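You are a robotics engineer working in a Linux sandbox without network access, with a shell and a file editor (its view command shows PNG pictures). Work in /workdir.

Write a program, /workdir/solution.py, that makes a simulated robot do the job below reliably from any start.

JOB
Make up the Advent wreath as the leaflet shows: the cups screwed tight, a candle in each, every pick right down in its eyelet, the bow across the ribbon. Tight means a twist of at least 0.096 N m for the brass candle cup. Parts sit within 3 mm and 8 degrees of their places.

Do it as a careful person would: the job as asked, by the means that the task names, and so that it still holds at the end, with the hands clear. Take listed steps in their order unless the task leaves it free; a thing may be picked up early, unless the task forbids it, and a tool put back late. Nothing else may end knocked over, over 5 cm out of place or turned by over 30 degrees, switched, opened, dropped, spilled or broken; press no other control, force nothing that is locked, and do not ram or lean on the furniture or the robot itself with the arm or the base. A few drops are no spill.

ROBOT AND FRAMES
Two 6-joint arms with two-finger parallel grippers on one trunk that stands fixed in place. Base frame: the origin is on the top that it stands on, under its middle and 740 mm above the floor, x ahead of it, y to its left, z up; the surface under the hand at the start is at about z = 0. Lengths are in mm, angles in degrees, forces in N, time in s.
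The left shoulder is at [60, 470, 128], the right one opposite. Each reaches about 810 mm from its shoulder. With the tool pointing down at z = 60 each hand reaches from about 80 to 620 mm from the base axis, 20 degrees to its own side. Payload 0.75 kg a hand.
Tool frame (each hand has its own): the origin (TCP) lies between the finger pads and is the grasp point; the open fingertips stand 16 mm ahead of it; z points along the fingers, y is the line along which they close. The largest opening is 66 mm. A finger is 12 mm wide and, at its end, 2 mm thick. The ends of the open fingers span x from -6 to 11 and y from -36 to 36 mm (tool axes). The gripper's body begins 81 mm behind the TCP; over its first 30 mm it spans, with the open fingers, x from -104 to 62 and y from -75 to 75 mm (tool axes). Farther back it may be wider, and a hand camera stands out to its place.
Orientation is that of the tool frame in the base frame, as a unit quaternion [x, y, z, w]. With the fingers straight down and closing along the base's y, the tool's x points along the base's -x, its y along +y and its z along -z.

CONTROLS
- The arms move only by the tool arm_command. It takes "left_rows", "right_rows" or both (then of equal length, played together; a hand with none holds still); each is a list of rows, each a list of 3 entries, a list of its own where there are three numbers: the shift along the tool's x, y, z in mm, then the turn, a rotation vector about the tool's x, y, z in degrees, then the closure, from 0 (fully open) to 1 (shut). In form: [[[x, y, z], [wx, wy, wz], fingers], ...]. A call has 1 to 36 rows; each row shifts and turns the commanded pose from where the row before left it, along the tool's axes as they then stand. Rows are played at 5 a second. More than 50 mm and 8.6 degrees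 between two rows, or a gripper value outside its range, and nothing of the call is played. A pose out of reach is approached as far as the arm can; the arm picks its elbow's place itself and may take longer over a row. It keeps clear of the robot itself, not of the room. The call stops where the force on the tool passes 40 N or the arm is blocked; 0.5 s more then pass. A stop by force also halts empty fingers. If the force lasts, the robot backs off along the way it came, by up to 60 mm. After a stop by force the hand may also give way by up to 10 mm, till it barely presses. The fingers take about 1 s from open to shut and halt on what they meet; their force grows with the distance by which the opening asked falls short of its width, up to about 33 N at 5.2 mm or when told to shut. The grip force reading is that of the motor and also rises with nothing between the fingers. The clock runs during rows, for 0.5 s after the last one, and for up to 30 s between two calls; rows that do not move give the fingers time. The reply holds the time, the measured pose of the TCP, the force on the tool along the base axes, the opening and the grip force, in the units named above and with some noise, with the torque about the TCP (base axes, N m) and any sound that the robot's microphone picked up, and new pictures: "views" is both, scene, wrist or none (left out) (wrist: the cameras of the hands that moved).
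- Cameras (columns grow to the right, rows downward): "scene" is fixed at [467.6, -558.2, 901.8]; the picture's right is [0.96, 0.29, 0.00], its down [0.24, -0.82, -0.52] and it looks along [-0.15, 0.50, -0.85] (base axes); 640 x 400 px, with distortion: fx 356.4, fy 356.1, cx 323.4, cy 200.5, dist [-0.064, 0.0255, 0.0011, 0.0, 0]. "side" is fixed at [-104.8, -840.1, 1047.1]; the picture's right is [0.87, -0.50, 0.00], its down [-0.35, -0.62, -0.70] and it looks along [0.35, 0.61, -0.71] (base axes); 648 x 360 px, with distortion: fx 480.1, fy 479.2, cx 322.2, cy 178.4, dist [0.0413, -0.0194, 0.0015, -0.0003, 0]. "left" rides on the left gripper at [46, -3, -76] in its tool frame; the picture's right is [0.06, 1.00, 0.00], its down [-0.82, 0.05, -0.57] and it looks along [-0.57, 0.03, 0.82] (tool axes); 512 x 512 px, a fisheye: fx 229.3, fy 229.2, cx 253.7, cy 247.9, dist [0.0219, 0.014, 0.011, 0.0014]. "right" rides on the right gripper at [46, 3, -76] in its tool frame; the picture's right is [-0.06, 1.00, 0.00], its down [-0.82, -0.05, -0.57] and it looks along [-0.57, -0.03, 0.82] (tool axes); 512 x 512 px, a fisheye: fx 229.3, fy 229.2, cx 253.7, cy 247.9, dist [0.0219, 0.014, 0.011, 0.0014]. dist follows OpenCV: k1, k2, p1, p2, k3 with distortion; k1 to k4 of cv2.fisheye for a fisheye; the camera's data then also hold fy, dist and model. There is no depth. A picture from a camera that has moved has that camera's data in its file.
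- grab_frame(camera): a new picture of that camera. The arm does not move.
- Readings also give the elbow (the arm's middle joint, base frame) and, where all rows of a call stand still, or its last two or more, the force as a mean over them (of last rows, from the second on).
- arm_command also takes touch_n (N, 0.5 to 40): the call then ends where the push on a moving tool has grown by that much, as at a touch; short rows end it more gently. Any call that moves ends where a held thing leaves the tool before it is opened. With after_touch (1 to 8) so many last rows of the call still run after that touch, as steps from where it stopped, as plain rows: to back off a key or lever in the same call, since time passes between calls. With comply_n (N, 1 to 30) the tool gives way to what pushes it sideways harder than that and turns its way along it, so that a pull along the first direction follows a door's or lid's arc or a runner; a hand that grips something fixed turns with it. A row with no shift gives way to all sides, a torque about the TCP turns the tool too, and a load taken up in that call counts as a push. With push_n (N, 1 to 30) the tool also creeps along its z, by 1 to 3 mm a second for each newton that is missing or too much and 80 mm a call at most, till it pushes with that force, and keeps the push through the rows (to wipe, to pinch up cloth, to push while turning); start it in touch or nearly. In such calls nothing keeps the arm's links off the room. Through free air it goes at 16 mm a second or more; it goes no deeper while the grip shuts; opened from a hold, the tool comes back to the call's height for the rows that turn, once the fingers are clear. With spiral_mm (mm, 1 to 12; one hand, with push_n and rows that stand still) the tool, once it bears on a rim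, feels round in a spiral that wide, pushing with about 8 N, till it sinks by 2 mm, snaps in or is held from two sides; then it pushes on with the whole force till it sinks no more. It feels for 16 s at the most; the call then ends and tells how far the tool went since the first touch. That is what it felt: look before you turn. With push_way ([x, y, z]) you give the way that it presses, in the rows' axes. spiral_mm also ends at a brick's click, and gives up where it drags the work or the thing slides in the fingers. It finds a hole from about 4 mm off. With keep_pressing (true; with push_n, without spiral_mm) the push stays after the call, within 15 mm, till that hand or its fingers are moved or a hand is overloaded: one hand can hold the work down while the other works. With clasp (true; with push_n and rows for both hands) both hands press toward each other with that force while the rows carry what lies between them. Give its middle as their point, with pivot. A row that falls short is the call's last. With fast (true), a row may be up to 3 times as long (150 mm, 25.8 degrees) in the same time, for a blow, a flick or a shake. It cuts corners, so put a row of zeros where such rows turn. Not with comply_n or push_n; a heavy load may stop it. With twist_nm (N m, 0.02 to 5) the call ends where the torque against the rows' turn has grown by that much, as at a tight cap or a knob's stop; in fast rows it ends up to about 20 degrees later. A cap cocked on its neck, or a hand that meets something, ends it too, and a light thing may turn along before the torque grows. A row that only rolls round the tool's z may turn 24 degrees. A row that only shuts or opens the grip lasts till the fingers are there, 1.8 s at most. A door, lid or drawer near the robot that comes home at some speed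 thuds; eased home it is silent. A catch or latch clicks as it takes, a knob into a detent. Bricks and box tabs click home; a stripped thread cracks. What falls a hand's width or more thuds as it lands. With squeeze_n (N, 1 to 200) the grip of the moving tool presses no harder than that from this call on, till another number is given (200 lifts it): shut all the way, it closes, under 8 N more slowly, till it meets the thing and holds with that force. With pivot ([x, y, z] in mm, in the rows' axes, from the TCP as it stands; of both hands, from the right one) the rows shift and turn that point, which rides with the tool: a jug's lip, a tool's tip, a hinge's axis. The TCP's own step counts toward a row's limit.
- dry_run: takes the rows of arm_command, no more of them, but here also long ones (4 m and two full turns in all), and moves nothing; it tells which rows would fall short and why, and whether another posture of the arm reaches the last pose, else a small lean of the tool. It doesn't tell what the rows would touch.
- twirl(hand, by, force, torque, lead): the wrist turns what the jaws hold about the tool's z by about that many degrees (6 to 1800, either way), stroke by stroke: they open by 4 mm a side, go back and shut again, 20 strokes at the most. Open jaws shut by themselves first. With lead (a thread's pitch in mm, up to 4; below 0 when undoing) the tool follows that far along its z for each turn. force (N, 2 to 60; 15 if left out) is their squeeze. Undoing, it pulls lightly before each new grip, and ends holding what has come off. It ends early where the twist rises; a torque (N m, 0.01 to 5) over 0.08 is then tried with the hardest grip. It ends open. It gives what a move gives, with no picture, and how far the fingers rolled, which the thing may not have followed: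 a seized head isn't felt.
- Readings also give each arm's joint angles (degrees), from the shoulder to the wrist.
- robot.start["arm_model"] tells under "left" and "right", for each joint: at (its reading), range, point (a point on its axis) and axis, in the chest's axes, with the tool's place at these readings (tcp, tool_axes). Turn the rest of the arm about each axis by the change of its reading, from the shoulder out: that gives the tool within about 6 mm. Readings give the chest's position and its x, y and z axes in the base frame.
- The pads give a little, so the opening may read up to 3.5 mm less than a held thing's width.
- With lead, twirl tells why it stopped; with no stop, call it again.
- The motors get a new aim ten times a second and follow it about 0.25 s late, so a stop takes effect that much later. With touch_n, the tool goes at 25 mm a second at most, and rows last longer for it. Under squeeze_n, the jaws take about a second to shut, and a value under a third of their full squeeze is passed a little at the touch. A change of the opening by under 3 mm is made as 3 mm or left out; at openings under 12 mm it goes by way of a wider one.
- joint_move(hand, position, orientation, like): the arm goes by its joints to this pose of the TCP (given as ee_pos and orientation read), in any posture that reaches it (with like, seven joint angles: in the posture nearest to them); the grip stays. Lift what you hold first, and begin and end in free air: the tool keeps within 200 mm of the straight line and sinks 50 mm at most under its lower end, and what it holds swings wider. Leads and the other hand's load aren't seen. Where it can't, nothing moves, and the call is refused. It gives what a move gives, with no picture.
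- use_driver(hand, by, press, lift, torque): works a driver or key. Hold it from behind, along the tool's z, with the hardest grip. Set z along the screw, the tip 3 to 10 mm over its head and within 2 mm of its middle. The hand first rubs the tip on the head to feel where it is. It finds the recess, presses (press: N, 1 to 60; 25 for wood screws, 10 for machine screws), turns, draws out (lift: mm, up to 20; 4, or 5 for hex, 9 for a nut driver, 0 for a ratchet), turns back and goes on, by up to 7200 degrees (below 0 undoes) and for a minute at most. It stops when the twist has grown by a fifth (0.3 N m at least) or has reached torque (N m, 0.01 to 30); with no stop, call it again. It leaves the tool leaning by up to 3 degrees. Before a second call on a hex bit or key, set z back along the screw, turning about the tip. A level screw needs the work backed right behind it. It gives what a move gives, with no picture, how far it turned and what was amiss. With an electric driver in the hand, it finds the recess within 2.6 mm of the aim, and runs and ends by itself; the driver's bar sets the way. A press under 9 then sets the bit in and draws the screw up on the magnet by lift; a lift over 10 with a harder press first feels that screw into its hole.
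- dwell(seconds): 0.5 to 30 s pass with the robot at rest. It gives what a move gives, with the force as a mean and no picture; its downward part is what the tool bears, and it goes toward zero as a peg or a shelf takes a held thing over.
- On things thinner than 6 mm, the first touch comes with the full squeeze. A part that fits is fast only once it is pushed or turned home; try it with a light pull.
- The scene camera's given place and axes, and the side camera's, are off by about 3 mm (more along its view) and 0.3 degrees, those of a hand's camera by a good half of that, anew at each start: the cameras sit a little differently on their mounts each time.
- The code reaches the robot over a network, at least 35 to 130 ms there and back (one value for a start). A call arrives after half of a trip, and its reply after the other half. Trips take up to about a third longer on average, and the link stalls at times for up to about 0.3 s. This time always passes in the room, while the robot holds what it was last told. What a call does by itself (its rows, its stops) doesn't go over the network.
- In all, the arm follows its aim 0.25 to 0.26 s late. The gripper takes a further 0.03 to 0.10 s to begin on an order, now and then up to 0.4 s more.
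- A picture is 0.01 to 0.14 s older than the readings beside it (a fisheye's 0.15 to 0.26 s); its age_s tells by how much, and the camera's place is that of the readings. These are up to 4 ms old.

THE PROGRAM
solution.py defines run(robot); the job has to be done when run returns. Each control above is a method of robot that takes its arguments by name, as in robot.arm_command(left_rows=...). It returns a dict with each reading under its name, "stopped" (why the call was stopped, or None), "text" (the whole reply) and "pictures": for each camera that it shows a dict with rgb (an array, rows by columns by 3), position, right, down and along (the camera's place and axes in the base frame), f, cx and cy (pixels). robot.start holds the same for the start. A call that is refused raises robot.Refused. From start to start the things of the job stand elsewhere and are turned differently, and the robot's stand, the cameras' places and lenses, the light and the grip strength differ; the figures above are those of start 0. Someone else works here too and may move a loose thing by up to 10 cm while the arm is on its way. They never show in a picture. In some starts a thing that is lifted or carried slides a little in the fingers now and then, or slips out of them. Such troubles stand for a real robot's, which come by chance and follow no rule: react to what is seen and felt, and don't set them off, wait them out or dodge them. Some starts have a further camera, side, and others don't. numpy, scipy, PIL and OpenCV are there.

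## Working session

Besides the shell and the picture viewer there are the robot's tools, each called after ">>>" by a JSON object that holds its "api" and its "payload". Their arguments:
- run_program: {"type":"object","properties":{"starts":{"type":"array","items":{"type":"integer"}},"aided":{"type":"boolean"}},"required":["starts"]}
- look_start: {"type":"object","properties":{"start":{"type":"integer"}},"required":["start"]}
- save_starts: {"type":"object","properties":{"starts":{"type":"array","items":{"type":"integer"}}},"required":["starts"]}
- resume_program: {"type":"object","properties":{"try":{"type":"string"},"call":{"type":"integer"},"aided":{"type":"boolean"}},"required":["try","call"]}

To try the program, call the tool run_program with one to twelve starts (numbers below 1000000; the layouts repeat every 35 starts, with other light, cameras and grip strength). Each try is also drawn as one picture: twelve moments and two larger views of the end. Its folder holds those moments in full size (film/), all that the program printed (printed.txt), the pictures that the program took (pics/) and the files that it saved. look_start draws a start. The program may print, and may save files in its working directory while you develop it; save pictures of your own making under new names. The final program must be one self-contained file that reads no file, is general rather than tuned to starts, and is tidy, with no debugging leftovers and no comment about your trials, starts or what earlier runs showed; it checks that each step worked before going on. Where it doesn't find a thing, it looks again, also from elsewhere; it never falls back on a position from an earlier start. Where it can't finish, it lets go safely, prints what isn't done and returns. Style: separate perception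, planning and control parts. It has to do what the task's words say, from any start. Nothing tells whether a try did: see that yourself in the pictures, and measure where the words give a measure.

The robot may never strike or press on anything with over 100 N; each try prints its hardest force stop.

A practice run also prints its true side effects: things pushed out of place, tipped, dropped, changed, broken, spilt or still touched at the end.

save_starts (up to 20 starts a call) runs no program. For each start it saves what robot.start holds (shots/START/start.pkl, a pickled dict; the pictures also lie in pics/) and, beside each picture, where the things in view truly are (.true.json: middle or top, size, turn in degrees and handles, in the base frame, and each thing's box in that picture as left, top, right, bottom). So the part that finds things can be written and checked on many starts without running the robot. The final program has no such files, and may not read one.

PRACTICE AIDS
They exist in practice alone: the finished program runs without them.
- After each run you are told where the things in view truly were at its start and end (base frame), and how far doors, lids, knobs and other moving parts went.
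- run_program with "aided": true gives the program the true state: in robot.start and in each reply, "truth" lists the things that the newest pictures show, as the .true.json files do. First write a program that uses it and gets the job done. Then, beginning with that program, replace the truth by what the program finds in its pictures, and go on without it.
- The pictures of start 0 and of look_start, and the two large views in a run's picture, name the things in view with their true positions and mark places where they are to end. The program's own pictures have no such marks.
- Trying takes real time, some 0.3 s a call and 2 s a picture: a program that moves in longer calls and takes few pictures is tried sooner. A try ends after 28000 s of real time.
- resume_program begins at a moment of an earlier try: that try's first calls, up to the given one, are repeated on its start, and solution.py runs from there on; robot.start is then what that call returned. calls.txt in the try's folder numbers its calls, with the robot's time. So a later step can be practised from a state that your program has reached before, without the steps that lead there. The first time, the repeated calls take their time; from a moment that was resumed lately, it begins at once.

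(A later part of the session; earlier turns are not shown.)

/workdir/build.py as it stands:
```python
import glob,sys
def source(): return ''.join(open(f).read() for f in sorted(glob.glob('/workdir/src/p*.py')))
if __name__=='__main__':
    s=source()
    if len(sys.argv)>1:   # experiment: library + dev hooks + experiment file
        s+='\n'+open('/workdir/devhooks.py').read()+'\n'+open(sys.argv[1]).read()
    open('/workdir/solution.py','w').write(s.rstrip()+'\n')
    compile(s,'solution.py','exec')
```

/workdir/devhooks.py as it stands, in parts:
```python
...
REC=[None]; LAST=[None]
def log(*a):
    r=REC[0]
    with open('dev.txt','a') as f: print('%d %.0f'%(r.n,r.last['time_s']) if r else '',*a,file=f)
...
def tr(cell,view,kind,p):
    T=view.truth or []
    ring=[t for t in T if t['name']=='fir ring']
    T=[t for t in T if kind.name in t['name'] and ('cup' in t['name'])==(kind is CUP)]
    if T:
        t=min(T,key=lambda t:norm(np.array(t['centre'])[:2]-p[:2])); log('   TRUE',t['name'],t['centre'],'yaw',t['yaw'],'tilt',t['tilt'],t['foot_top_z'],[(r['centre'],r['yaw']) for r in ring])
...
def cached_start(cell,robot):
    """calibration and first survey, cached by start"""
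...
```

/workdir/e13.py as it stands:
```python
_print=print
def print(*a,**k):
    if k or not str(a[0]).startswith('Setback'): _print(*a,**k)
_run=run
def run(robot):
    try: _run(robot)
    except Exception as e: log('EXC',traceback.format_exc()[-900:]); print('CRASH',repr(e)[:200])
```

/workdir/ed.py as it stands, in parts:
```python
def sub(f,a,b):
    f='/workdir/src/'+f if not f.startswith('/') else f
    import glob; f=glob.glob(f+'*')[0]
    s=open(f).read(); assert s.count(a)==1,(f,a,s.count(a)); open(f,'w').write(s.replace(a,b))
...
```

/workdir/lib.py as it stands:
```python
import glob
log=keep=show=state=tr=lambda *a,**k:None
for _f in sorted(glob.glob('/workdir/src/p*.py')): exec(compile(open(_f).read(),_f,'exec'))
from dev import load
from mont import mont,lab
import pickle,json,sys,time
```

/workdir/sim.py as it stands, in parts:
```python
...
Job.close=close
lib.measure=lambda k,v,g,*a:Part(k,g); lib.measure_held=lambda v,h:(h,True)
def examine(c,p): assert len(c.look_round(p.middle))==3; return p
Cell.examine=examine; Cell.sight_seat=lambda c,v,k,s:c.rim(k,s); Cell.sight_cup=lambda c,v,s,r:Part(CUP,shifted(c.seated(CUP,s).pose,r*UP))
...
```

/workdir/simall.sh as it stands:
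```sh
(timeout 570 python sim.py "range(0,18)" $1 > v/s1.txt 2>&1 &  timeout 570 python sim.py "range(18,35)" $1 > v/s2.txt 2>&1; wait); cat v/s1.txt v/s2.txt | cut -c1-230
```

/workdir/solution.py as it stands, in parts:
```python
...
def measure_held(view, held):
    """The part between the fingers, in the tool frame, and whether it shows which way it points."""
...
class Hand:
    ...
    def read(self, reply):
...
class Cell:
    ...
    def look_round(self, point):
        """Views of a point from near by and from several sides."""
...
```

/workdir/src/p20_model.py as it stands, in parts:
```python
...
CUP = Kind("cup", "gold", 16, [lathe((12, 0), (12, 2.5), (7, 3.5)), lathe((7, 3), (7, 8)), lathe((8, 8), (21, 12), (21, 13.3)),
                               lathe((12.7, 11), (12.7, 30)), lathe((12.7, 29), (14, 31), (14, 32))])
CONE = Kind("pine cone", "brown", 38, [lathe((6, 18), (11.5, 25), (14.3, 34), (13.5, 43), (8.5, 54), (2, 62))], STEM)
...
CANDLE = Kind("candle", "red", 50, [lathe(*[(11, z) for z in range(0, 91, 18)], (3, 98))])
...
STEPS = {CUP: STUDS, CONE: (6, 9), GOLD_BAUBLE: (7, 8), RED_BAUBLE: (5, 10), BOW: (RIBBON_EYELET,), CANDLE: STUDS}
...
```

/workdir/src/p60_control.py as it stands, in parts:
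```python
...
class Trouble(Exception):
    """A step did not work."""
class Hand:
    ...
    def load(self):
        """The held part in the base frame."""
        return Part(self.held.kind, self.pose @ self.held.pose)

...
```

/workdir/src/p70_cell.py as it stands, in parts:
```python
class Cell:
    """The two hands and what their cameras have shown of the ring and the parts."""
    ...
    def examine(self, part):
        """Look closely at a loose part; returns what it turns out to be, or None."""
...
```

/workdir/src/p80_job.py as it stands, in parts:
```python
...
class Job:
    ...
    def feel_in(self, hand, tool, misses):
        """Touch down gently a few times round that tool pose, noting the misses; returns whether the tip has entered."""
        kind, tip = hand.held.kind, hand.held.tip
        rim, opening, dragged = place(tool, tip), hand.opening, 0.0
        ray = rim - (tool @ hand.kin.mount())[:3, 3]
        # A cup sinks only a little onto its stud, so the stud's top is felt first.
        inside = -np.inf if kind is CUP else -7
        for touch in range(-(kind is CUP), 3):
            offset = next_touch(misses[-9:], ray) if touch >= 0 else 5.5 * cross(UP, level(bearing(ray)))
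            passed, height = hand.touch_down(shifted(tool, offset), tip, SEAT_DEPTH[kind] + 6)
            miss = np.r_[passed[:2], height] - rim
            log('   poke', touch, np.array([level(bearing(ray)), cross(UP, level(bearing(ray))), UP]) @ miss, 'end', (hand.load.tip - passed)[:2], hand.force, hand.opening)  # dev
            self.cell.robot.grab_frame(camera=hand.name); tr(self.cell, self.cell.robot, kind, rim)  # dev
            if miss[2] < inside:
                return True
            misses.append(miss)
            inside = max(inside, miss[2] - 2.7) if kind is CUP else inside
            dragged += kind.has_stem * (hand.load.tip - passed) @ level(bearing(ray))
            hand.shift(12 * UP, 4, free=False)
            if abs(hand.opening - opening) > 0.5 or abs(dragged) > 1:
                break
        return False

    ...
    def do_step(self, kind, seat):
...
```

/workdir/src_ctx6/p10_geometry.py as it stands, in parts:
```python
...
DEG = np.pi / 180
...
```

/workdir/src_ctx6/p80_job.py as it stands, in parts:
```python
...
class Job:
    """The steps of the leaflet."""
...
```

```bash
cd /workdir && cat src/p50_plan.py; cat smoke.py; cat ed.py; cat lg.sh
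```

```text
# ======================================================================================
# Planning: room to move
# ======================================================================================

DOWN = np.diag([-1.0, 1.0, -1.0])

# The hand as balls of x, y, z and radius in the tool frame; a finger's y counts from half the opening.
FINGER_BALLS = np.array([(x, y, z, radius) for z, y, radius, xs in (
    (14, 1.5, 2, (-3.5, 1, 6)), (7, 2.5, 2.5, (-5, 1, 8)), (-2, 4, 3.5, (-7, 1, 9.5)), (-14, 6.5, 5, (-10, 0, 11)),
    (-28, 10, 7.5, (-13, 0, 13)), (-43, 14, 10, (-15, 0, 15)), (-58, 18, 14, (-14, 16))) for x in xs])
BODY_BALLS = np.array([(x, y, z, 21) for x in (-16, 16) for y in (-62, -31, 0, 31, 62) for z in (-88, -108)]
                      + [(48, 0, -82, 18), (42, 0, -108, 20), (-84, 0, -108, 27), (-50, 0, -125, 25),
                         (0, 0, -140, 38), (0, 0, -175, 38)], float)


def part_balls(part):
    corners = place(part.pose, part.kind.corners[::len(part.kind.corners) // 40])
    return np.column_stack([corners, np.zeros(len(corners))])


def hand_balls(opening, part=None):
    """The hand with what it holds (a part in the tool frame), as balls; the fingers come first."""
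    finger = FINGER_BALLS + (0, opening / 2, 0, 0)
    return np.concatenate([finger, finger * (1, -1, 1, 1), BODY_BALLS] + ([part_balls(part)] if part else []))


def moved_balls(pose, balls):
    return np.column_stack([place(pose, balls[:, :3]), balls[:, 3]])


def arm_balls(kin, q, balls):
    """The hand's balls and the arm's links in the base frame."""
    tool, _, joints = kin.chain(q)
    links = np.r_[np.linspace(joints[1], joints[2], 5)[3:], np.linspace(joints[2], joints[4], 7)[1:]]
    return np.r_[moved_balls(tool, balls), np.column_stack([links, np.full(len(links), 40)])]


def gap_between(first, second):
    return float((cdist(first[:, :3], second[:, :3]) - first[:, 3:] - second[:, 3]).min())


class Room:
    """Height map of what the hands must keep clear of."""

    CELL = 3.0
    CELLS = 240
    MIDDLE = np.array([330.0, 0.0])
    REACHES = np.array([0, 3, 6, 9, 12, 18, 27, 39, 54, 69])

    def __init__(self, ring, shoulders):
        steps = np.arange(-self.CELLS, self.CELLS + 1) * self.CELL
        self.x, self.y = np.meshgrid(self.MIDDLE[0] + steps, self.MIDDLE[1] + steps, indexing="ij")
        # The leaflet leans back behind the mat, square to the ring as it was laid out.
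        ahead = level(wrap(4 * ring[2]) / 4)
        beyond = (self.x - ring[0]) * ahead[0] + (self.y - ring[1]) * ahead[1] - 145
        aside = (self.y - ring[1]) * ahead[0] - (self.x - ring[0]) * ahead[1]
        self.fixed = np.where((np.abs(aside) < 220) & (beyond > 0), np.minimum(10 + 1.85 * beyond, 290), 0)
        self.fixed[(self.x > 720) | (np.hypot(self.x, self.y) < 55)] = 900
        for shoulder in shoulders:
            self.fixed[np.hypot(self.x - shoulder[0], self.y - shoulder[1]) < 105] = 110
        self.ground = np.full(self.x.shape, MAT_Z)
        self.heights = self.layers = None

    def cells(self, points):
        return tuple(np.clip(np.round((points[..., :2] - self.MIDDLE) / self.CELL).astype(int) + self.CELLS, 0, 2 * self.CELLS).T)

    def map_ground(self, views):
        """Take the bare table, the mat and the wooden racks from these views."""
        for surface, z, height in (("mat", MAT_Z, MAT_Z), ("table", 0, 0), ("wood", RACK_Z, RACK_Z)):
            both = [view.from_above(np.dstack([view.evidence(surface), view.seen]), self.MIDDLE, self.CELLS, self.CELL, z) for view in views]
            evidence, seen = np.moveaxis(sum(both), -1, 0)
            sure = np.uint8((evidence > 0.1 * seen) & (seen > 1.5))
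            sure = cv2.morphologyEx(cv2.morphologyEx(sure, cv2.MORPH_OPEN, np.ones((3, 3))), cv2.MORPH_CLOSE, np.ones((13, 13)))
            self.ground[sure > 0] = height

    def furnish(self, ring, parts):
        """Work out the heights with the ring and these parts in the room."""
        heights = np.maximum(self.fixed, self.ground)
        off_crest = np.abs(np.hypot(self.x - ring[0], self.y - ring[1]) - RING_RADIUS)
        heights = np.float32(np.maximum(heights, np.where(off_crest < 35, RING_Z - 2 - 0.012 * off_crest ** 2, 0)))
        for part in parts:
            corners = place(part.pose, part.kind.corners)
            for piece, _ in part.kind.pieces:
                cover = cv2.fillConvexPoly(np.zeros_like(heights), cv2.convexHull(np.column_stack(self.cells(corners[piece])[::-1]).astype(np.int32)), 1)
                heights = np.maximum(heights, cover * np.float32(corners[piece][:, 2].max()))
        layers = [heights]
        for step in np.diff(self.REACHES):
            layers.append(cv2.dilate(layers[-1], disc(step / self.CELL)))
        self.heights, self.layers = heights, np.dstack(layers)

    def gaps(self, balls):
        """Each ball's distance from the things in the room."""
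        above = balls[:, 2:3] - self.layers[self.cells(balls)]
        return np.minimum(above, self.REACHES + 1.5).max(1) - balls[:, 3]


# ======================================================================================
# Planning: grasps
# ======================================================================================

class Grasp:
    """A way to hold a kind of part: the tool's pose in the part's frame."""

    def __init__(self, height, width, reach, lean, spin, cost, passing):
        rotation = turn(UP * spin) @ turn(-Y * lean) @ DOWN
        self.tool = frame(UP * height - rotation[:, 2] * reach, rotation)
        self.width, self.cost, self.passing = width, cost, passing
        self.family = (height, lean)
        self.opening = min(width + 18, 66)


def grasp_set(kind, height, width, reach, leans, spins=24, passing=False):
    """Grasps at that height above the tip. A lean above zero lets the camera see the tip; each has its cost."""
    return [Grasp(height + kind.tip[2], width, reach, lean * DEG, k * 2 * np.pi / spins, cost, passing)
            for lean, cost in leans.items() for k in range(spins)]


def head_grasps(kind, height):
    leans = {25: 0.5, 33: 0, 42: 0.3, 52: 1.2, 62: 3, 72: 4, 15: 3, 90: 8}
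    others = {0: 4, -30: 6, -60: 5, -90: 4, 115: 5, -115: 5}
    return grasp_set(kind, height, 30, 7, leans) + grasp_set(kind, height, 30, 7, others, passing=True)


def stem_grasps(kind):
    leans = {sign * lean: cost for lean, cost in ((90, 2), (105, 1), (120, 0.5), (140, 0.5), (160, 1)) for sign in (1, -1)}
    head = part_balls(Part(kind, np.eye(4)))
    head = head[head[:, 2] > kind.tip[2] + 17]
    return [grasp for grasp in grasp_set(kind, 7, 6, 10, {**leans, 180: 1}, passing=True)
            if kind.round or gap_between(moved_balls(grasp.tool, hand_balls(grasp.opening)), head) > 0]


GRASPS = {
    CUP: grasp_set(CUP, 29, 28, 8, {0: 0.6, 12: 0.2, 24: 0, 35: 0.3, 45: 0.8, 55: 1.5, 65: 3, -20: 2, -40: 4, 78: 5, -78: 6})
    + grasp_set(CUP, 12, 42, 8, {100: 8, -100: 8, 130: 8, -130: 8, 160: 8, -160: 8}, passing=True),
    CONE: head_grasps(CONE, 35) + stem_grasps(CONE),
    GOLD_BAUBLE: head_grasps(GOLD_BAUBLE, 36) + stem_grasps(GOLD_BAUBLE),
    RED_BAUBLE: head_grasps(RED_BAUBLE, 36) + stem_grasps(RED_BAUBLE),
    BOW: grasp_set(BOW, 28, 15, 9, {0: 0, 10: 0, -10: 0.3, 20: 0.6, -20: 1.2, 30: 3, -30: 4}, spins=2) + stem_grasps(BOW),
    CANDLE: grasp_set(CANDLE, 72, 22, 3, {15: 1, 30: 0.2, 45: 0, 60: 0.2, 75: 0.8, 90: 2, 0: 2, -30: 4})
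    + grasp_set(CANDLE, 74, 22, 8, {55: 2.5, 70: 2.5, 90: 3})
    + grasp_set(CANDLE, 22, 22, 8, {90: 2, 115: 1, 140: 1, -115: 1, -140: 1}, passing=True),
}
# For each lean, grasps all round a cup, clockwise.
SCREW_GRASPS = [grasp_set(CUP, 28.5, 28, 7, {lean: cost}, spins=36)[::-1]
                for lean, cost in ((0, 0), (10, 1.4), (18, 1.6), (26, 1.8), (34, 2.1), (42, 2.6))]
SCREW_OPENING = 46


def next_touch(misses, ray):
    """Offset from a seat's rim at which to feel for it next, given the offsets of the touches that missed it.

    The camera judges distance along its ray worst; how high the misses stopped tells about that error.
    """
    steps = np.arange(-8, 8.1, 0.25)
    grid = np.stack(np.meshgrid(steps, steps, [0.0], indexing="ij"), -1)[:, :, 0]
    along = level(bearing(ray))
    height = np.clip(np.median([miss[2] for miss in misses] or [0.0]), -4, 4)
    off = grid + (0.6 * height - 0.3) * along * min(np.tan(between(ray, -UP)), 1.3)
    chance = (1 + ((off @ along / 1.3) ** 2 + (off @ cross(UP, along) / 0.9) ** 2) / 3) ** -2.5
    for miss in misses:
        chance *= 1 - 0.9 * np.exp(-(np.linalg.norm((grid - miss)[..., :2], axis=2) / 1.15) ** 4)
    return grid.reshape(-1, 3)[blur(chance, 2.5).argmax()]


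# ======================================================================================
# Planning: postures and routes
# ======================================================================================

class Planner:
    """Finds postures and routes for one arm that keep clear of the room and of the other arm."""

    def __init__(self, room, hand, other):
        self.room, self.hand, self.kin, self.balls = room, hand, hand.kin, hand.balls
        self.other = arm_balls(other.kin, other.q, other.balls)
        self.prospects = {}

    def clearance(self, q):
        balls = arm_balls(self.kin, q, self.balls)
        return min(float(self.room.gaps(balls).min()), gap_between(balls, self.other))

    def strain(self, q):
        """How awkward a posture is."""
        bent = (q[3] / (55 * DEG)) ** 2 + (q[5] / (110 * DEG)) ** 2
        return bent + 2 * max(0.0, 1 - self.kin.margin(q) / (15 * DEG)) + 1.5 * (q[4] < 0)

    def judge(self, poses, balls, least=0.0):
        """Cost of going through these tool poses, with the first posture; the cost is infinite if one fails."""
        first, q, strain, gap = None, None, 0.0, np.inf
        for pose in poses:
            last, q = q, self.kin.solve(pose, q)
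            if q is None or self.kin.margin(q) < 0 or last is not None and np.abs(q - last).max() > 40 * DEG:
                return np.inf, None
            first = q if first is None else first
            gaps = self.room.gaps(arm_balls(self.kin, q, balls))
            gap = min(gap, gaps.min() + 5, gaps[2 * len(FINGER_BALLS):].min())
            if gaps.min() < least:
                return np.inf, None
            strain = max(strain, self.strain(q))
        return strain + 3 * max(0.0, 1 - gap / 10), first

    def seating(self, held, seat, facing):
        """The best pose of the held part with its tip at the seat's rim, and its cost."""
        kind, best = held.kind, (np.inf, None)
        balls = hand_balls(GRASPS[kind][0].width + 10)
        for spin in np.arange(24) * np.pi / 12 if kind.round else (facing, facing + np.pi):
            pose = frame(seat - kind.tip, turn(UP * spin))
            tool = pose @ inverse(held.pose)
            cost, _ = self.judge([shifted(tool, UP * lift) for lift in (-SEAT_DEPTH[kind], 25)], balls, least=-1.5)
            best = min(best, (cost, pose), key=lambda option: option[0])
        return best

    def picking(self, part, grasp):
        """Cost of taking the part with that grasp."""
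        tool = part.pose @ grasp.tool
        if tool[2, 2] > -0.3:
            return np.inf
        poses = [tool, backed(tool, 20), backed(tool, 45), shifted(tool, 35 * UP)]
        return self.judge(poses, hand_balls(grasp.opening), least=-1.5)[0]

    def prospect(self, kind, grasp, seat, facing):
        """Cost of what follows on a grasp: seating the part, or else passing it to the other hand."""
        if grasp.family not in self.prospects:
            cost = 15 if grasp.passing else self.seating(Part(kind, inverse(grasp.tool)), seat, facing)[0]
            self.prospects[grasp.family] = min(cost, 25)
        return self.prospects[grasp.family]

    def best_grasp(self, part, seat, facing):
        """The cost of the cheapest grasp of a loose part, and that grasp."""
        best = (np.inf, None)
        for grasp in sorted(GRASPS[part.kind], key=lambda grasp: grasp.cost):
            cost = grasp.cost + self.prospect(part.kind, grasp, seat, facing) if grasp.cost < best[0] else np.inf
            if cost < best[0]:
                best = min(best, (cost + self.picking(part, grasp), grasp), key=lambda option: option[0])
        return best

    def taking_over(self, giver, seat, facing):
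        """A grasp of the part that the giver's hand holds, and the posture in which that hand offers it."""
        held, options = giver.hand.held, []
        in_the_way = np.r_[hand_balls(giver.hand.opening), hand_balls(giver.hand.opening + 14)]
        for grasp in GRASPS[held.kind]:
            tool = held.pose @ grasp.tool
            gap = min(gap_between(moved_balls(backed(tool, back), hand_balls(grasp.opening)), in_the_way) for back in (0, 25))
            if gap > 2.5:
                options.append((grasp.cost + self.prospect(held.kind, grasp, seat, facing) + 4 * max(0.0, 1 - gap / 10), grasp))
        best = (np.inf, None, None)
        for cost, grasp in sorted(options, key=lambda option: option[0])[:40]:
            if cost + 2 < best[0]:
                strain, posture = self._meeting(giver, held.pose @ grasp.tool, hand_balls(grasp.opening))
                best = min(best, (cost + strain, grasp, posture), key=lambda option: option[0])
        return best[1:]

    def _meeting(self, giver, relative, balls):
        """Cost and the giver's posture for the best place where this tool has that pose in the giver's tool frame."""
        across = unit(self.kin.shoulder - giver.kin.shoulder)
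        pair = axes(UP - relative[:3, 2], UP + relative[:3, 2] + 0.01 * X)
        best, loaded = (np.inf, None), giver.balls
        for x, z, roll, slope, yaw in itertools.product((190, 290), (130, 200, 270), (0, 40, -40, 90, -90, 180), (0, 30, -30), (0, 30, -30)):
            rotation = turn(UP * yaw * DEG) @ turn(X * slope * DEG) @ turn(Y * roll * DEG) @ axes(across, -UP) @ pair.T
            offer = frame((x, 0, z), rotation)
            cost, posture = giver.judge([offer, backed(offer, 45)], loaded, least=20)
            if cost < best[0]:
                cost += z / 150 + self.judge([backed(offer @ relative, 45), offer @ relative], balls, least=20)[0]
                best = min(best, (cost, posture), key=lambda option: option[0])
        return best

    def strokes(self, cup):
        """The merit of the best run of grasps that follow a cup clockwise, and these grasps."""
        best, balls = (-np.inf, None), hand_balls(SCREW_OPENING)
        for grasps in SCREW_GRASPS:
            postures = [self.judge([cup.pose @ grasp.tool], balls, least=3)[1] for grasp in grasps]
            run, last = [], None
            for grasp, q in 2 * list(zip(grasps, postures)):
                if q is None or max(abs(q[5]) / 155, abs(q[3]) / 70) > DEG or self.kin.solve(backed(cup.pose @ grasp.tool, 40)) is None:
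                    run = []
                    continue
                run, last = run + [grasp] if run and np.abs(q - last).max() < 40 * DEG else [grasp], q
                if len(run) > 3:
                    best = max(best, (len(run) / (1 + grasp.cost), run), key=lambda option: option[0])
        return best

    def free_spot(self):
        """A tool pose in which the held part rests on bare ground, upright if it can be."""
        held, pose = self.hand.held, self.hand.pose
        steps, balls = np.arange(-240, 241, 30), hand_balls(self.hand.opening + 16, held)
        spots = [pose[:3, 3] * (1, 1, 0) + (x, y, 0) for x, y in sorted(itertools.product(steps, steps), key=norm)]
        for spot in spots:
            ground, around = self.room.layers[self.room.cells(spot)][[0, -2]]
            down = axes(-UP, self.kin.shoulder - spot)
            for rotation in (swing(down @ held.pose[:3, 2], UP) @ down, down) * int(ground == around <= MAT_Z):
                lowest = place(frame(spot, rotation) @ held.pose, held.kind.corners)[:, 2].min()
                tool = frame(spot + UP * (ground - lowest), rotation)
                if self.judge([shifted(tool, 30 * UP), tool], balls, least=-3)[0] < np.inf:
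                    return tool
        raise Trouble(f"there is no room to put the {held.kind.name} down")

    def viewpoints(self, target, count, surroundings):
        """Postures that show the target, past its surroundings, from directions as far apart as can be."""
        options, mount, balls = [], self.kin.mount(), np.r_[self.balls, hand_balls(20)]
        outward = level(bearing(target - self.kin.shoulder))
        for azimuth, slope, distance, nod, lean in itertools.product(range(0, 360, 30), (25, 50), (140, 180, 230), (0, 25), (0, 25)):
            way = level(azimuth * DEG) * np.sin(slope * DEG) - UP * np.cos(slope * DEG)
            rotation = turn(cross(outward, UP) * lean * DEG) @ turn(UP * azimuth * DEG) @ turn(-Y * nod * DEG) @ DOWN
            ray = way @ rotation @ mount[:3, :3]
            if abs(ray[0]) > 0.12 and ray[1] > -0.35 or not -0.7 < ray[1] < 0.35:
                continue
            cost, q = self.judge([frame(target - way * distance - rotation @ mount[:3, 3], rotation)], balls, least=18)
            if q is not None:
                line = np.pad(target - way * np.arange(24, distance, 6)[:, None], ((0, 0), (0, 1)))
                options.append((0.3 * cost + distance / 100 + 0.4 * max(0.0, 16 - surroundings.gaps(line).min()), way, q))
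        chosen, ways = [], []
        while options and len(chosen) < count:
            _, way, q = min(options, key=lambda option: option[0] - 3 * min([between(option[1], w) for w in ways] + [1.2]))
            chosen.append(q)
            ways.append(way)
        return chosen

    def plain_background(self, tool):
        """A posture near that tool pose in which the held part is seen against the bare ground."""
        held, steps = self.hand.held, np.arange(-180, 181, 30)
        shifts = sorted((np.array([x, y, z]) for x in steps for y in steps for z in (25, 50)), key=norm)
        steep = frame(tool[:3, 3] + 25 * UP, axes(-UP, self.kin.shoulder - tool[:3, 3]))
        for start, shift in itertools.product((tool, steep), shifts):
            eye, tip, middle = place(shifted(start, shift), [self.kin.mount()[:3, 3], held.tip, held.middle])
            behind = np.concatenate([point + unit(point - eye) * np.arange(0, length, 10)[:, None] for point, length in ((middle, 150), (tip, 220))])
            aloft = behind[behind[:, 2] > MAT_Z + 2]
            if behind[-1, 2] < 0 and np.all(self.room.layers[self.room.cells(aloft)][:, 5] < aloft[:, 2]):
                _, q = self.judge([shifted(start, shift)], self.balls, least=14)
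                if q is not None:
                    return q
        return self.hand.q

    def lookouts(self, tool, view, points):
        """Postures near that tool pose from which the points are seen past the fingers and the load of that view."""
        steps = np.arange(-60, 61, 10)
        shifts = sorted((np.array([x, y, z]) for x in steps for y in steps for z in (22, 36, 54)), key=norm)
        while shifts:
            shift = shifts.pop(0)
            if view.sample(view.seen, view.project(points, shifted(tool, shift) @ self.kin.mount())[None]).min() > 0.5:
                _, q = self.judge([shifted(tool, shift)], self.balls, least=10)
                if q is not None:
                    yield q
                    shifts = [other for other in shifts if norm(other - shift) > 25]

    def _passable(self, start, end, margin):
        """Whether the way between two postures is clear by the margin; near each end it need be no wider than there."""
        ends = [(self.kin.forward(q)[:3, 3], self.clearance(q) - 2) for q in (start, end)]
        count = int(np.abs((end - start) * (1, 1, 1, 0.5, 0.5, 0.4)).max() / DEG) + 2
        for share in sorted(np.linspace(0, 1, count), key=lambda share: abs(share - 0.5)):
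            q = start + (end - start) * share
            gap = self.clearance(q)
            if gap < margin and all(gap < least + 0.2 * max(norm(self.kin.forward(q)[:3, 3] - point) - 15, 0) for point, least in ends):
                return False
        return True

    def _raised(self, q):
        """Postures that are drawn back and up from this one."""
        pose = self.kin.forward(q)
        inward = level(bearing(self.kin.shoulder - pose[:3, 3]))
        shifts = [-45 * pose[:3, 2], 50 * UP, 60 * UP + 50 * inward, 110 * UP, 120 * UP + 90 * inward, 170 * UP + 150 * inward]
        raised = [self.kin.solve(shifted(pose, shift), q) for shift in shifts]
        return [other for other in raised if other is not None and self.clearance(other) > 12]

    def route(self, goal):
        """Postures to pass on the shortest free way to the goal, the goal included."""
        nodes = np.array([self.hand.q, goal, self.hand.rest_posture, *self._raised(self.hand.q), *self._raised(goal)])
        lengths = cdist(nodes, nodes, "cityblock", w=(6, 5, 4, 1.5, 2, 0.8)) + 0.3
        for margin in (14, 7):
            ways, reached = [(0.0, 0.0, [0])], set()
            while ways:
                _, length, way = heapq.heappop(ways)
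                if way[-1] in reached or len(way) > 1 and not self._passable(*nodes[way[-2:]], margin):
                    continue
                if way[-1] == 1:
                    return nodes[way[1:]]
                reached.add(way[-1])
                for node, step in enumerate(lengths[way[-1]]):
                    heapq.heappush(ways, (length + step + lengths[node, 1], length + step, way + [node]))
        raise Trouble(f"the {self.hand.name} arm finds no free way")


"""replay a logged run's replies into solution.py until it diverges/ends (checks for plain crashes)"""
import sys,os,shutil,traceback; sys.path.insert(0,'/workdir')
import dev
L=dev.load(sys.argv[1]); N=int(sys.argv[2])
class Done(BaseException): pass
class R:
    start=L[0][3]
    class Refused(Exception): pass
    i=0
    def __getattr__(s,name):
        def f(**kw):
            while True:
                R.i+=1
                if R.i>=min(N,len(L)): raise Done()
                if L[R.i][1]==name and bool(kw.get('views'))==bool(L[R.i][2].get('views')): return L[R.i][3]
        return f
shutil.rmtree('/tmp/smoke',ignore_errors=True); os.makedirs('/tmp/smoke'); os.chdir('/tmp/smoke')
g={}; exec(compile(open('/workdir/solution.py').read().replace('/workdir/cache/c%d','/tmp/smoke/c%d' if len(sys.argv)>3 else '/workdir/cache/c%d'),'/workdir/solution.py','exec'),g)
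try: g['run'](R())
except Done: print('replayed',R.i)
os.system('cut -c1-200 dev.txt | tail -8')
def sub(f,a,b):
    f='/workdir/src/'+f if not f.startswith('/') else f
    import glob; f=glob.glob(f+'*')[0]
    s=open(f).read(); assert s.count(a)==1,(f,a,s.count(a)); open(f,'w').write(s.replace(a,b))
def between(f,a,b,new):
    """replace from marker a up to (not including) marker b"""
    import glob; f=glob.glob('/workdir/src/'+f+'*')[0]
    s=open(f).read(); assert s.count(a)==1,(f,a,s.count(a)); i=s.index(a); j=s.index(b,i+1) if b else len(s); open(f,'w').write(s[:i]+new+s[j:])
# lg.sh run first last [exclude-regex]
awk -v a=$2 -v b=$3 '$1+0>=a && $1+0<=b' runs/$1/dev.txt | grep -vE "${4:-down}" | sed -E 's/  +/ /g; s/\[ /[/g; s/brass candle //' | cut -c1-${5:-175}
```

```bash
cd /workdir && python - <<'E'
from ed import *
sub('/workdir/sim.py',"lib.measure_held=lambda v,h:(h,True)","lib.measure_held=lambda v,h,t:h; lib.measure_held.options=[]; lib.lying_advantage=lambda *a:0")
sub('/workdir/sim.py',"c.look_round(p.middle)","c.look_round(p.middle,p)")
open('build.py','w').write('''import glob,sys,re
def source(): return ''.join(open(f).read() for f in sorted(glob.glob('/workdir/src/p*.py')))
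if __name__=='__main__':
    s=source()
    if len(sys.argv)>1:   # experiment: library + dev hooks + experiment file
        s+='\\n'+open('/workdir/devhooks.py').read()+'\\n'+open(sys.argv[1]).read()
    else:
        s=''.join(l for l in s.splitlines(True) if not l.rstrip().endswith('# dev'))
    open('/workdir/solution.py','w').write(s.rstrip()+'\\n')
    compile(s,'solution.py','exec')
''')
E
time sh simall.sh | grep -v "ok.*flips 0 *$" | head -40
```

```text
    gold8 grasp right cost 9.3 0 72
5 FAIL sim 2026 cpu 17 flips 0 
    bow4 TROUBLE neither hand can get at the bow
6 ok sim 1925 cpu 17 flips 2 
    bow4 grasp right cost 16.2 -20 -120 
    bow4 handover to left 1 0 [290.   0. 130.] [ 54.  26.  78.  30.  66. 104.]
8 FAIL sim 1943 cpu 18 flips 0 
    pine9 TROUBLE neither hand can get at the pine cone
9 ok sim 1930 cpu 18 flips 2 
    bow4 grasp right cost 15.6 -20 -120 
    bow4 handover to left 1 0 [290.  -0. 130.] [ 54.  26.  78.  30.  66. 104.]
14 ok sim 1898 cpu 17 flips 2 
    bow4 grasp right cost 15.5 -20 140 
    bow4 handover to left 1 0 [190.   0. 200.] [ 73.  14. 133.  -4. -71. -33.]
    pine9 grasp right cost 16.6 -31 105 
    pine9 handover to left -3 33 [290.  -0. 130.] [ 65.  13. 100.  -7.  29.  26.]
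22 ok sim 1901 cpu 18 flips 2 
    bow4 grasp right cost 16.0 -20 160 
    bow4 handover to left 1 0 [190.  -0. 270.] [ 69.   9. 129. -13. -71. -27.]
23 ok sim 1935 cpu 18 flips 2 
    bow4 grasp right cost 15.8 -20 -120 
    bow4 handover to left 1 0 [290.   0. 200.] [56. 11. 90. 29. 48. 72.]
real	4m56.063s
user	9m10.394s
sys	0m5.114s
```

```bash
cd /workdir && head -3 v/s1.txt; python - <<'E'
import json,glob
for s in (5,8):
    A={}
    for f in glob.glob(f'shots/{s}/pics/*.true.json'):
        for t in json.load(open(f))['things']: A[(t['name'],tuple(t['centre']))]=t
    for t in A.values():
        if 'candle' not in t['name']: print(s,t['name'],t['centre'],t['yaw'],t['tilt'],t['foot_top_z'])
E
```

```text
0 ok sim 1920 cpu 16 flips 0
1 ok sim 1893 cpu 16 flips 0
2 ok sim 1927 cpu 16 flips 0 
5 fir ring [382.0, 22.0, 32.0] -85.0 0 [12.0, 52.0]
5 red bauble pick [461.0, -162.0, 40.0] -85.0 0 [14.0, 65.0]
5 pine cone pick [468.0, -241.0, 45.0] -85.0 0 [14.0, 75.0]
5 gold bauble pick [476.0, -321.0, 40.0] -85.0 0 [14.0, 65.0]
5 gold bauble pick [372.0, -170.0, 40.0] -85.0 0 [14.0, 65.0]
5 red bauble pick [379.0, -250.0, 40.0] -85.0 0 [14.0, 65.0]
5 pine cone pick [419.0, -302.0, 43.0] 11.0 0 [12.0, 73.0]
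5 stiff bow pick [238.0, -264.0, 24.0] 10.0 54 [-14.0, 62.0]
8 fir ring [342.0, -2.0, 32.0] -92.0 0 [12.0, 52.0]
8 red bauble pick [400.0, -194.0, 40.0] -92.0 0 [14.0, 65.0]
8 pine cone pick [398.0, -274.0, 45.0] -92.0 0 [14.0, 75.0]
8 gold bauble pick [396.0, -354.0, 40.0] -92.0 0 [14.0, 65.0]
8 gold bauble pick [289.0, -184.0, 39.0] 179.0 7 [12.0, 66.0]
8 red bauble pick [308.0, -271.0, 40.0] -92.0 0 [14.0, 65.0]
8 pine cone pick [352.0, -347.0, 26.0] 94.0 68 [-3.0, 54.0]
8 stiff bow pick [128.0, -220.0, 18.0] -136.0 0 [0.0, 36.0]
```

```bash
cd /workdir && cat > e14.py <<'E'
exec(open('/workdir/e13.py').read())
def do_all(self):
    c=self.cell; cached_start(c,c.robot)
    odd=[p.kind for p in c.loose if p.tilt>12*DEG and p.kind is not CANDLE]
    todo=[]
    for k in STEPS:
        todo+=[(k,s) for s in STEPS[k][:odd.count(k)]]
    if len(todo)<3 and CUP not in odd: todo.append((CUP,int(c.ring[0])%4))
    if len(todo)<3: todo.append((CANDLE,[s for k,s in todo if k is CUP][0]))
    if len(todo)<4 and CONE not in odd: todo.append((CONE,6))
    self.to_do=todo[:4]
    while self.to_do and REC[0].last['time_s']<900:
        log('=====', self.to_do[0][0].name, self.to_do[0][1])
        self.do_step(*self.to_do[0]); self.to_do.pop(0)
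Job.do_all=do_all
_find=Cell.find
def find(c,kind):
    for p in list(c.loose):
        if p.kind is kind and p.tilt>12*DEG:
            f=c.examine(p)
            if f and f.kind is kind: return f
    return _find(c,kind)
Cell.find=find
_rec=Job.recover
def recover(j):
    if REC[0].last['time_s']>1000: raise Trouble('time is up')
    _rec(j)
Job.recover=recover
E
grep -n "grab_frame" src/*.py; python - <<'E'
from ed import *
sub('p80',"self.cell.robot.grab_frame(camera=hand.name); tr(self.cell, self.cell.robot, kind, rim)  # dev","peek(self.cell, hand, kind, rim)  # dev")
open('devhooks.py','a').write('''def peek(cell,hand,kind,p):
    try:
        if 'truth' in cell.robot.start: cell.robot.grab_frame(camera=hand.name); tr(cell,cell.robot,kind,p)
    except Exception as e: log('peek',repr(e))
''')
sub('/workdir/lib.py','log=keep=','peek=log=keep=')
E
rm -f cache/c[0-9]*.pkl; python build.py e14.py && time python smoke.py 022_start12 200 nocache
```

```text
src/p80_job.py:132:            self.cell.robot.grab_frame(camera=hand.name); tr(self.cell, self.cell.robot, kind, rim)  # dev
69 158    hover cup [355.  138.1  28.5] T1 q0.90
72 162    at [ 0.7  0.5 -3.3]
73 164    closed l [354.3 138.8  45.9] F [-1.4  1.4  0.1] op 27.1 23.2 
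77 171    held moved [-0.2  0.2 -0.   0.   0.3  0. ] tip [10.3  0.2 31.4] op 27.1 0.55 0.55 0.54
77 171    held cup [ 3.8  0.2 16.8] T156 q0.55
79 174    seat 0 [0, 7, 8] [ 318.4 -135.8   45.1] ring [386.4 -69.5 179.3]
120 237      down [-0.2  2.8 10.6] [0.1 2.8 6.9] [-0.7 -0.1  3.4] [-0.  -0.   3.1] [-0.   0.2  0.4] [0.1 0.3 0.1] [ 0.4 -1.5  8.5] [ 1.3 -1.  22.4] [ 0.8  2.9 13.2] [ 0.6 -4.2 10.1] [ 0.3 -4.1  5.7] [
120 237    poke -1 [  0.7   8.3 149.4] end [-47.1 516.6] [ 2.6 -0.7  1.1] 43.1
replayed 200
real	0m38.630s
user	0m37.395s
sys	0m0.526s
```

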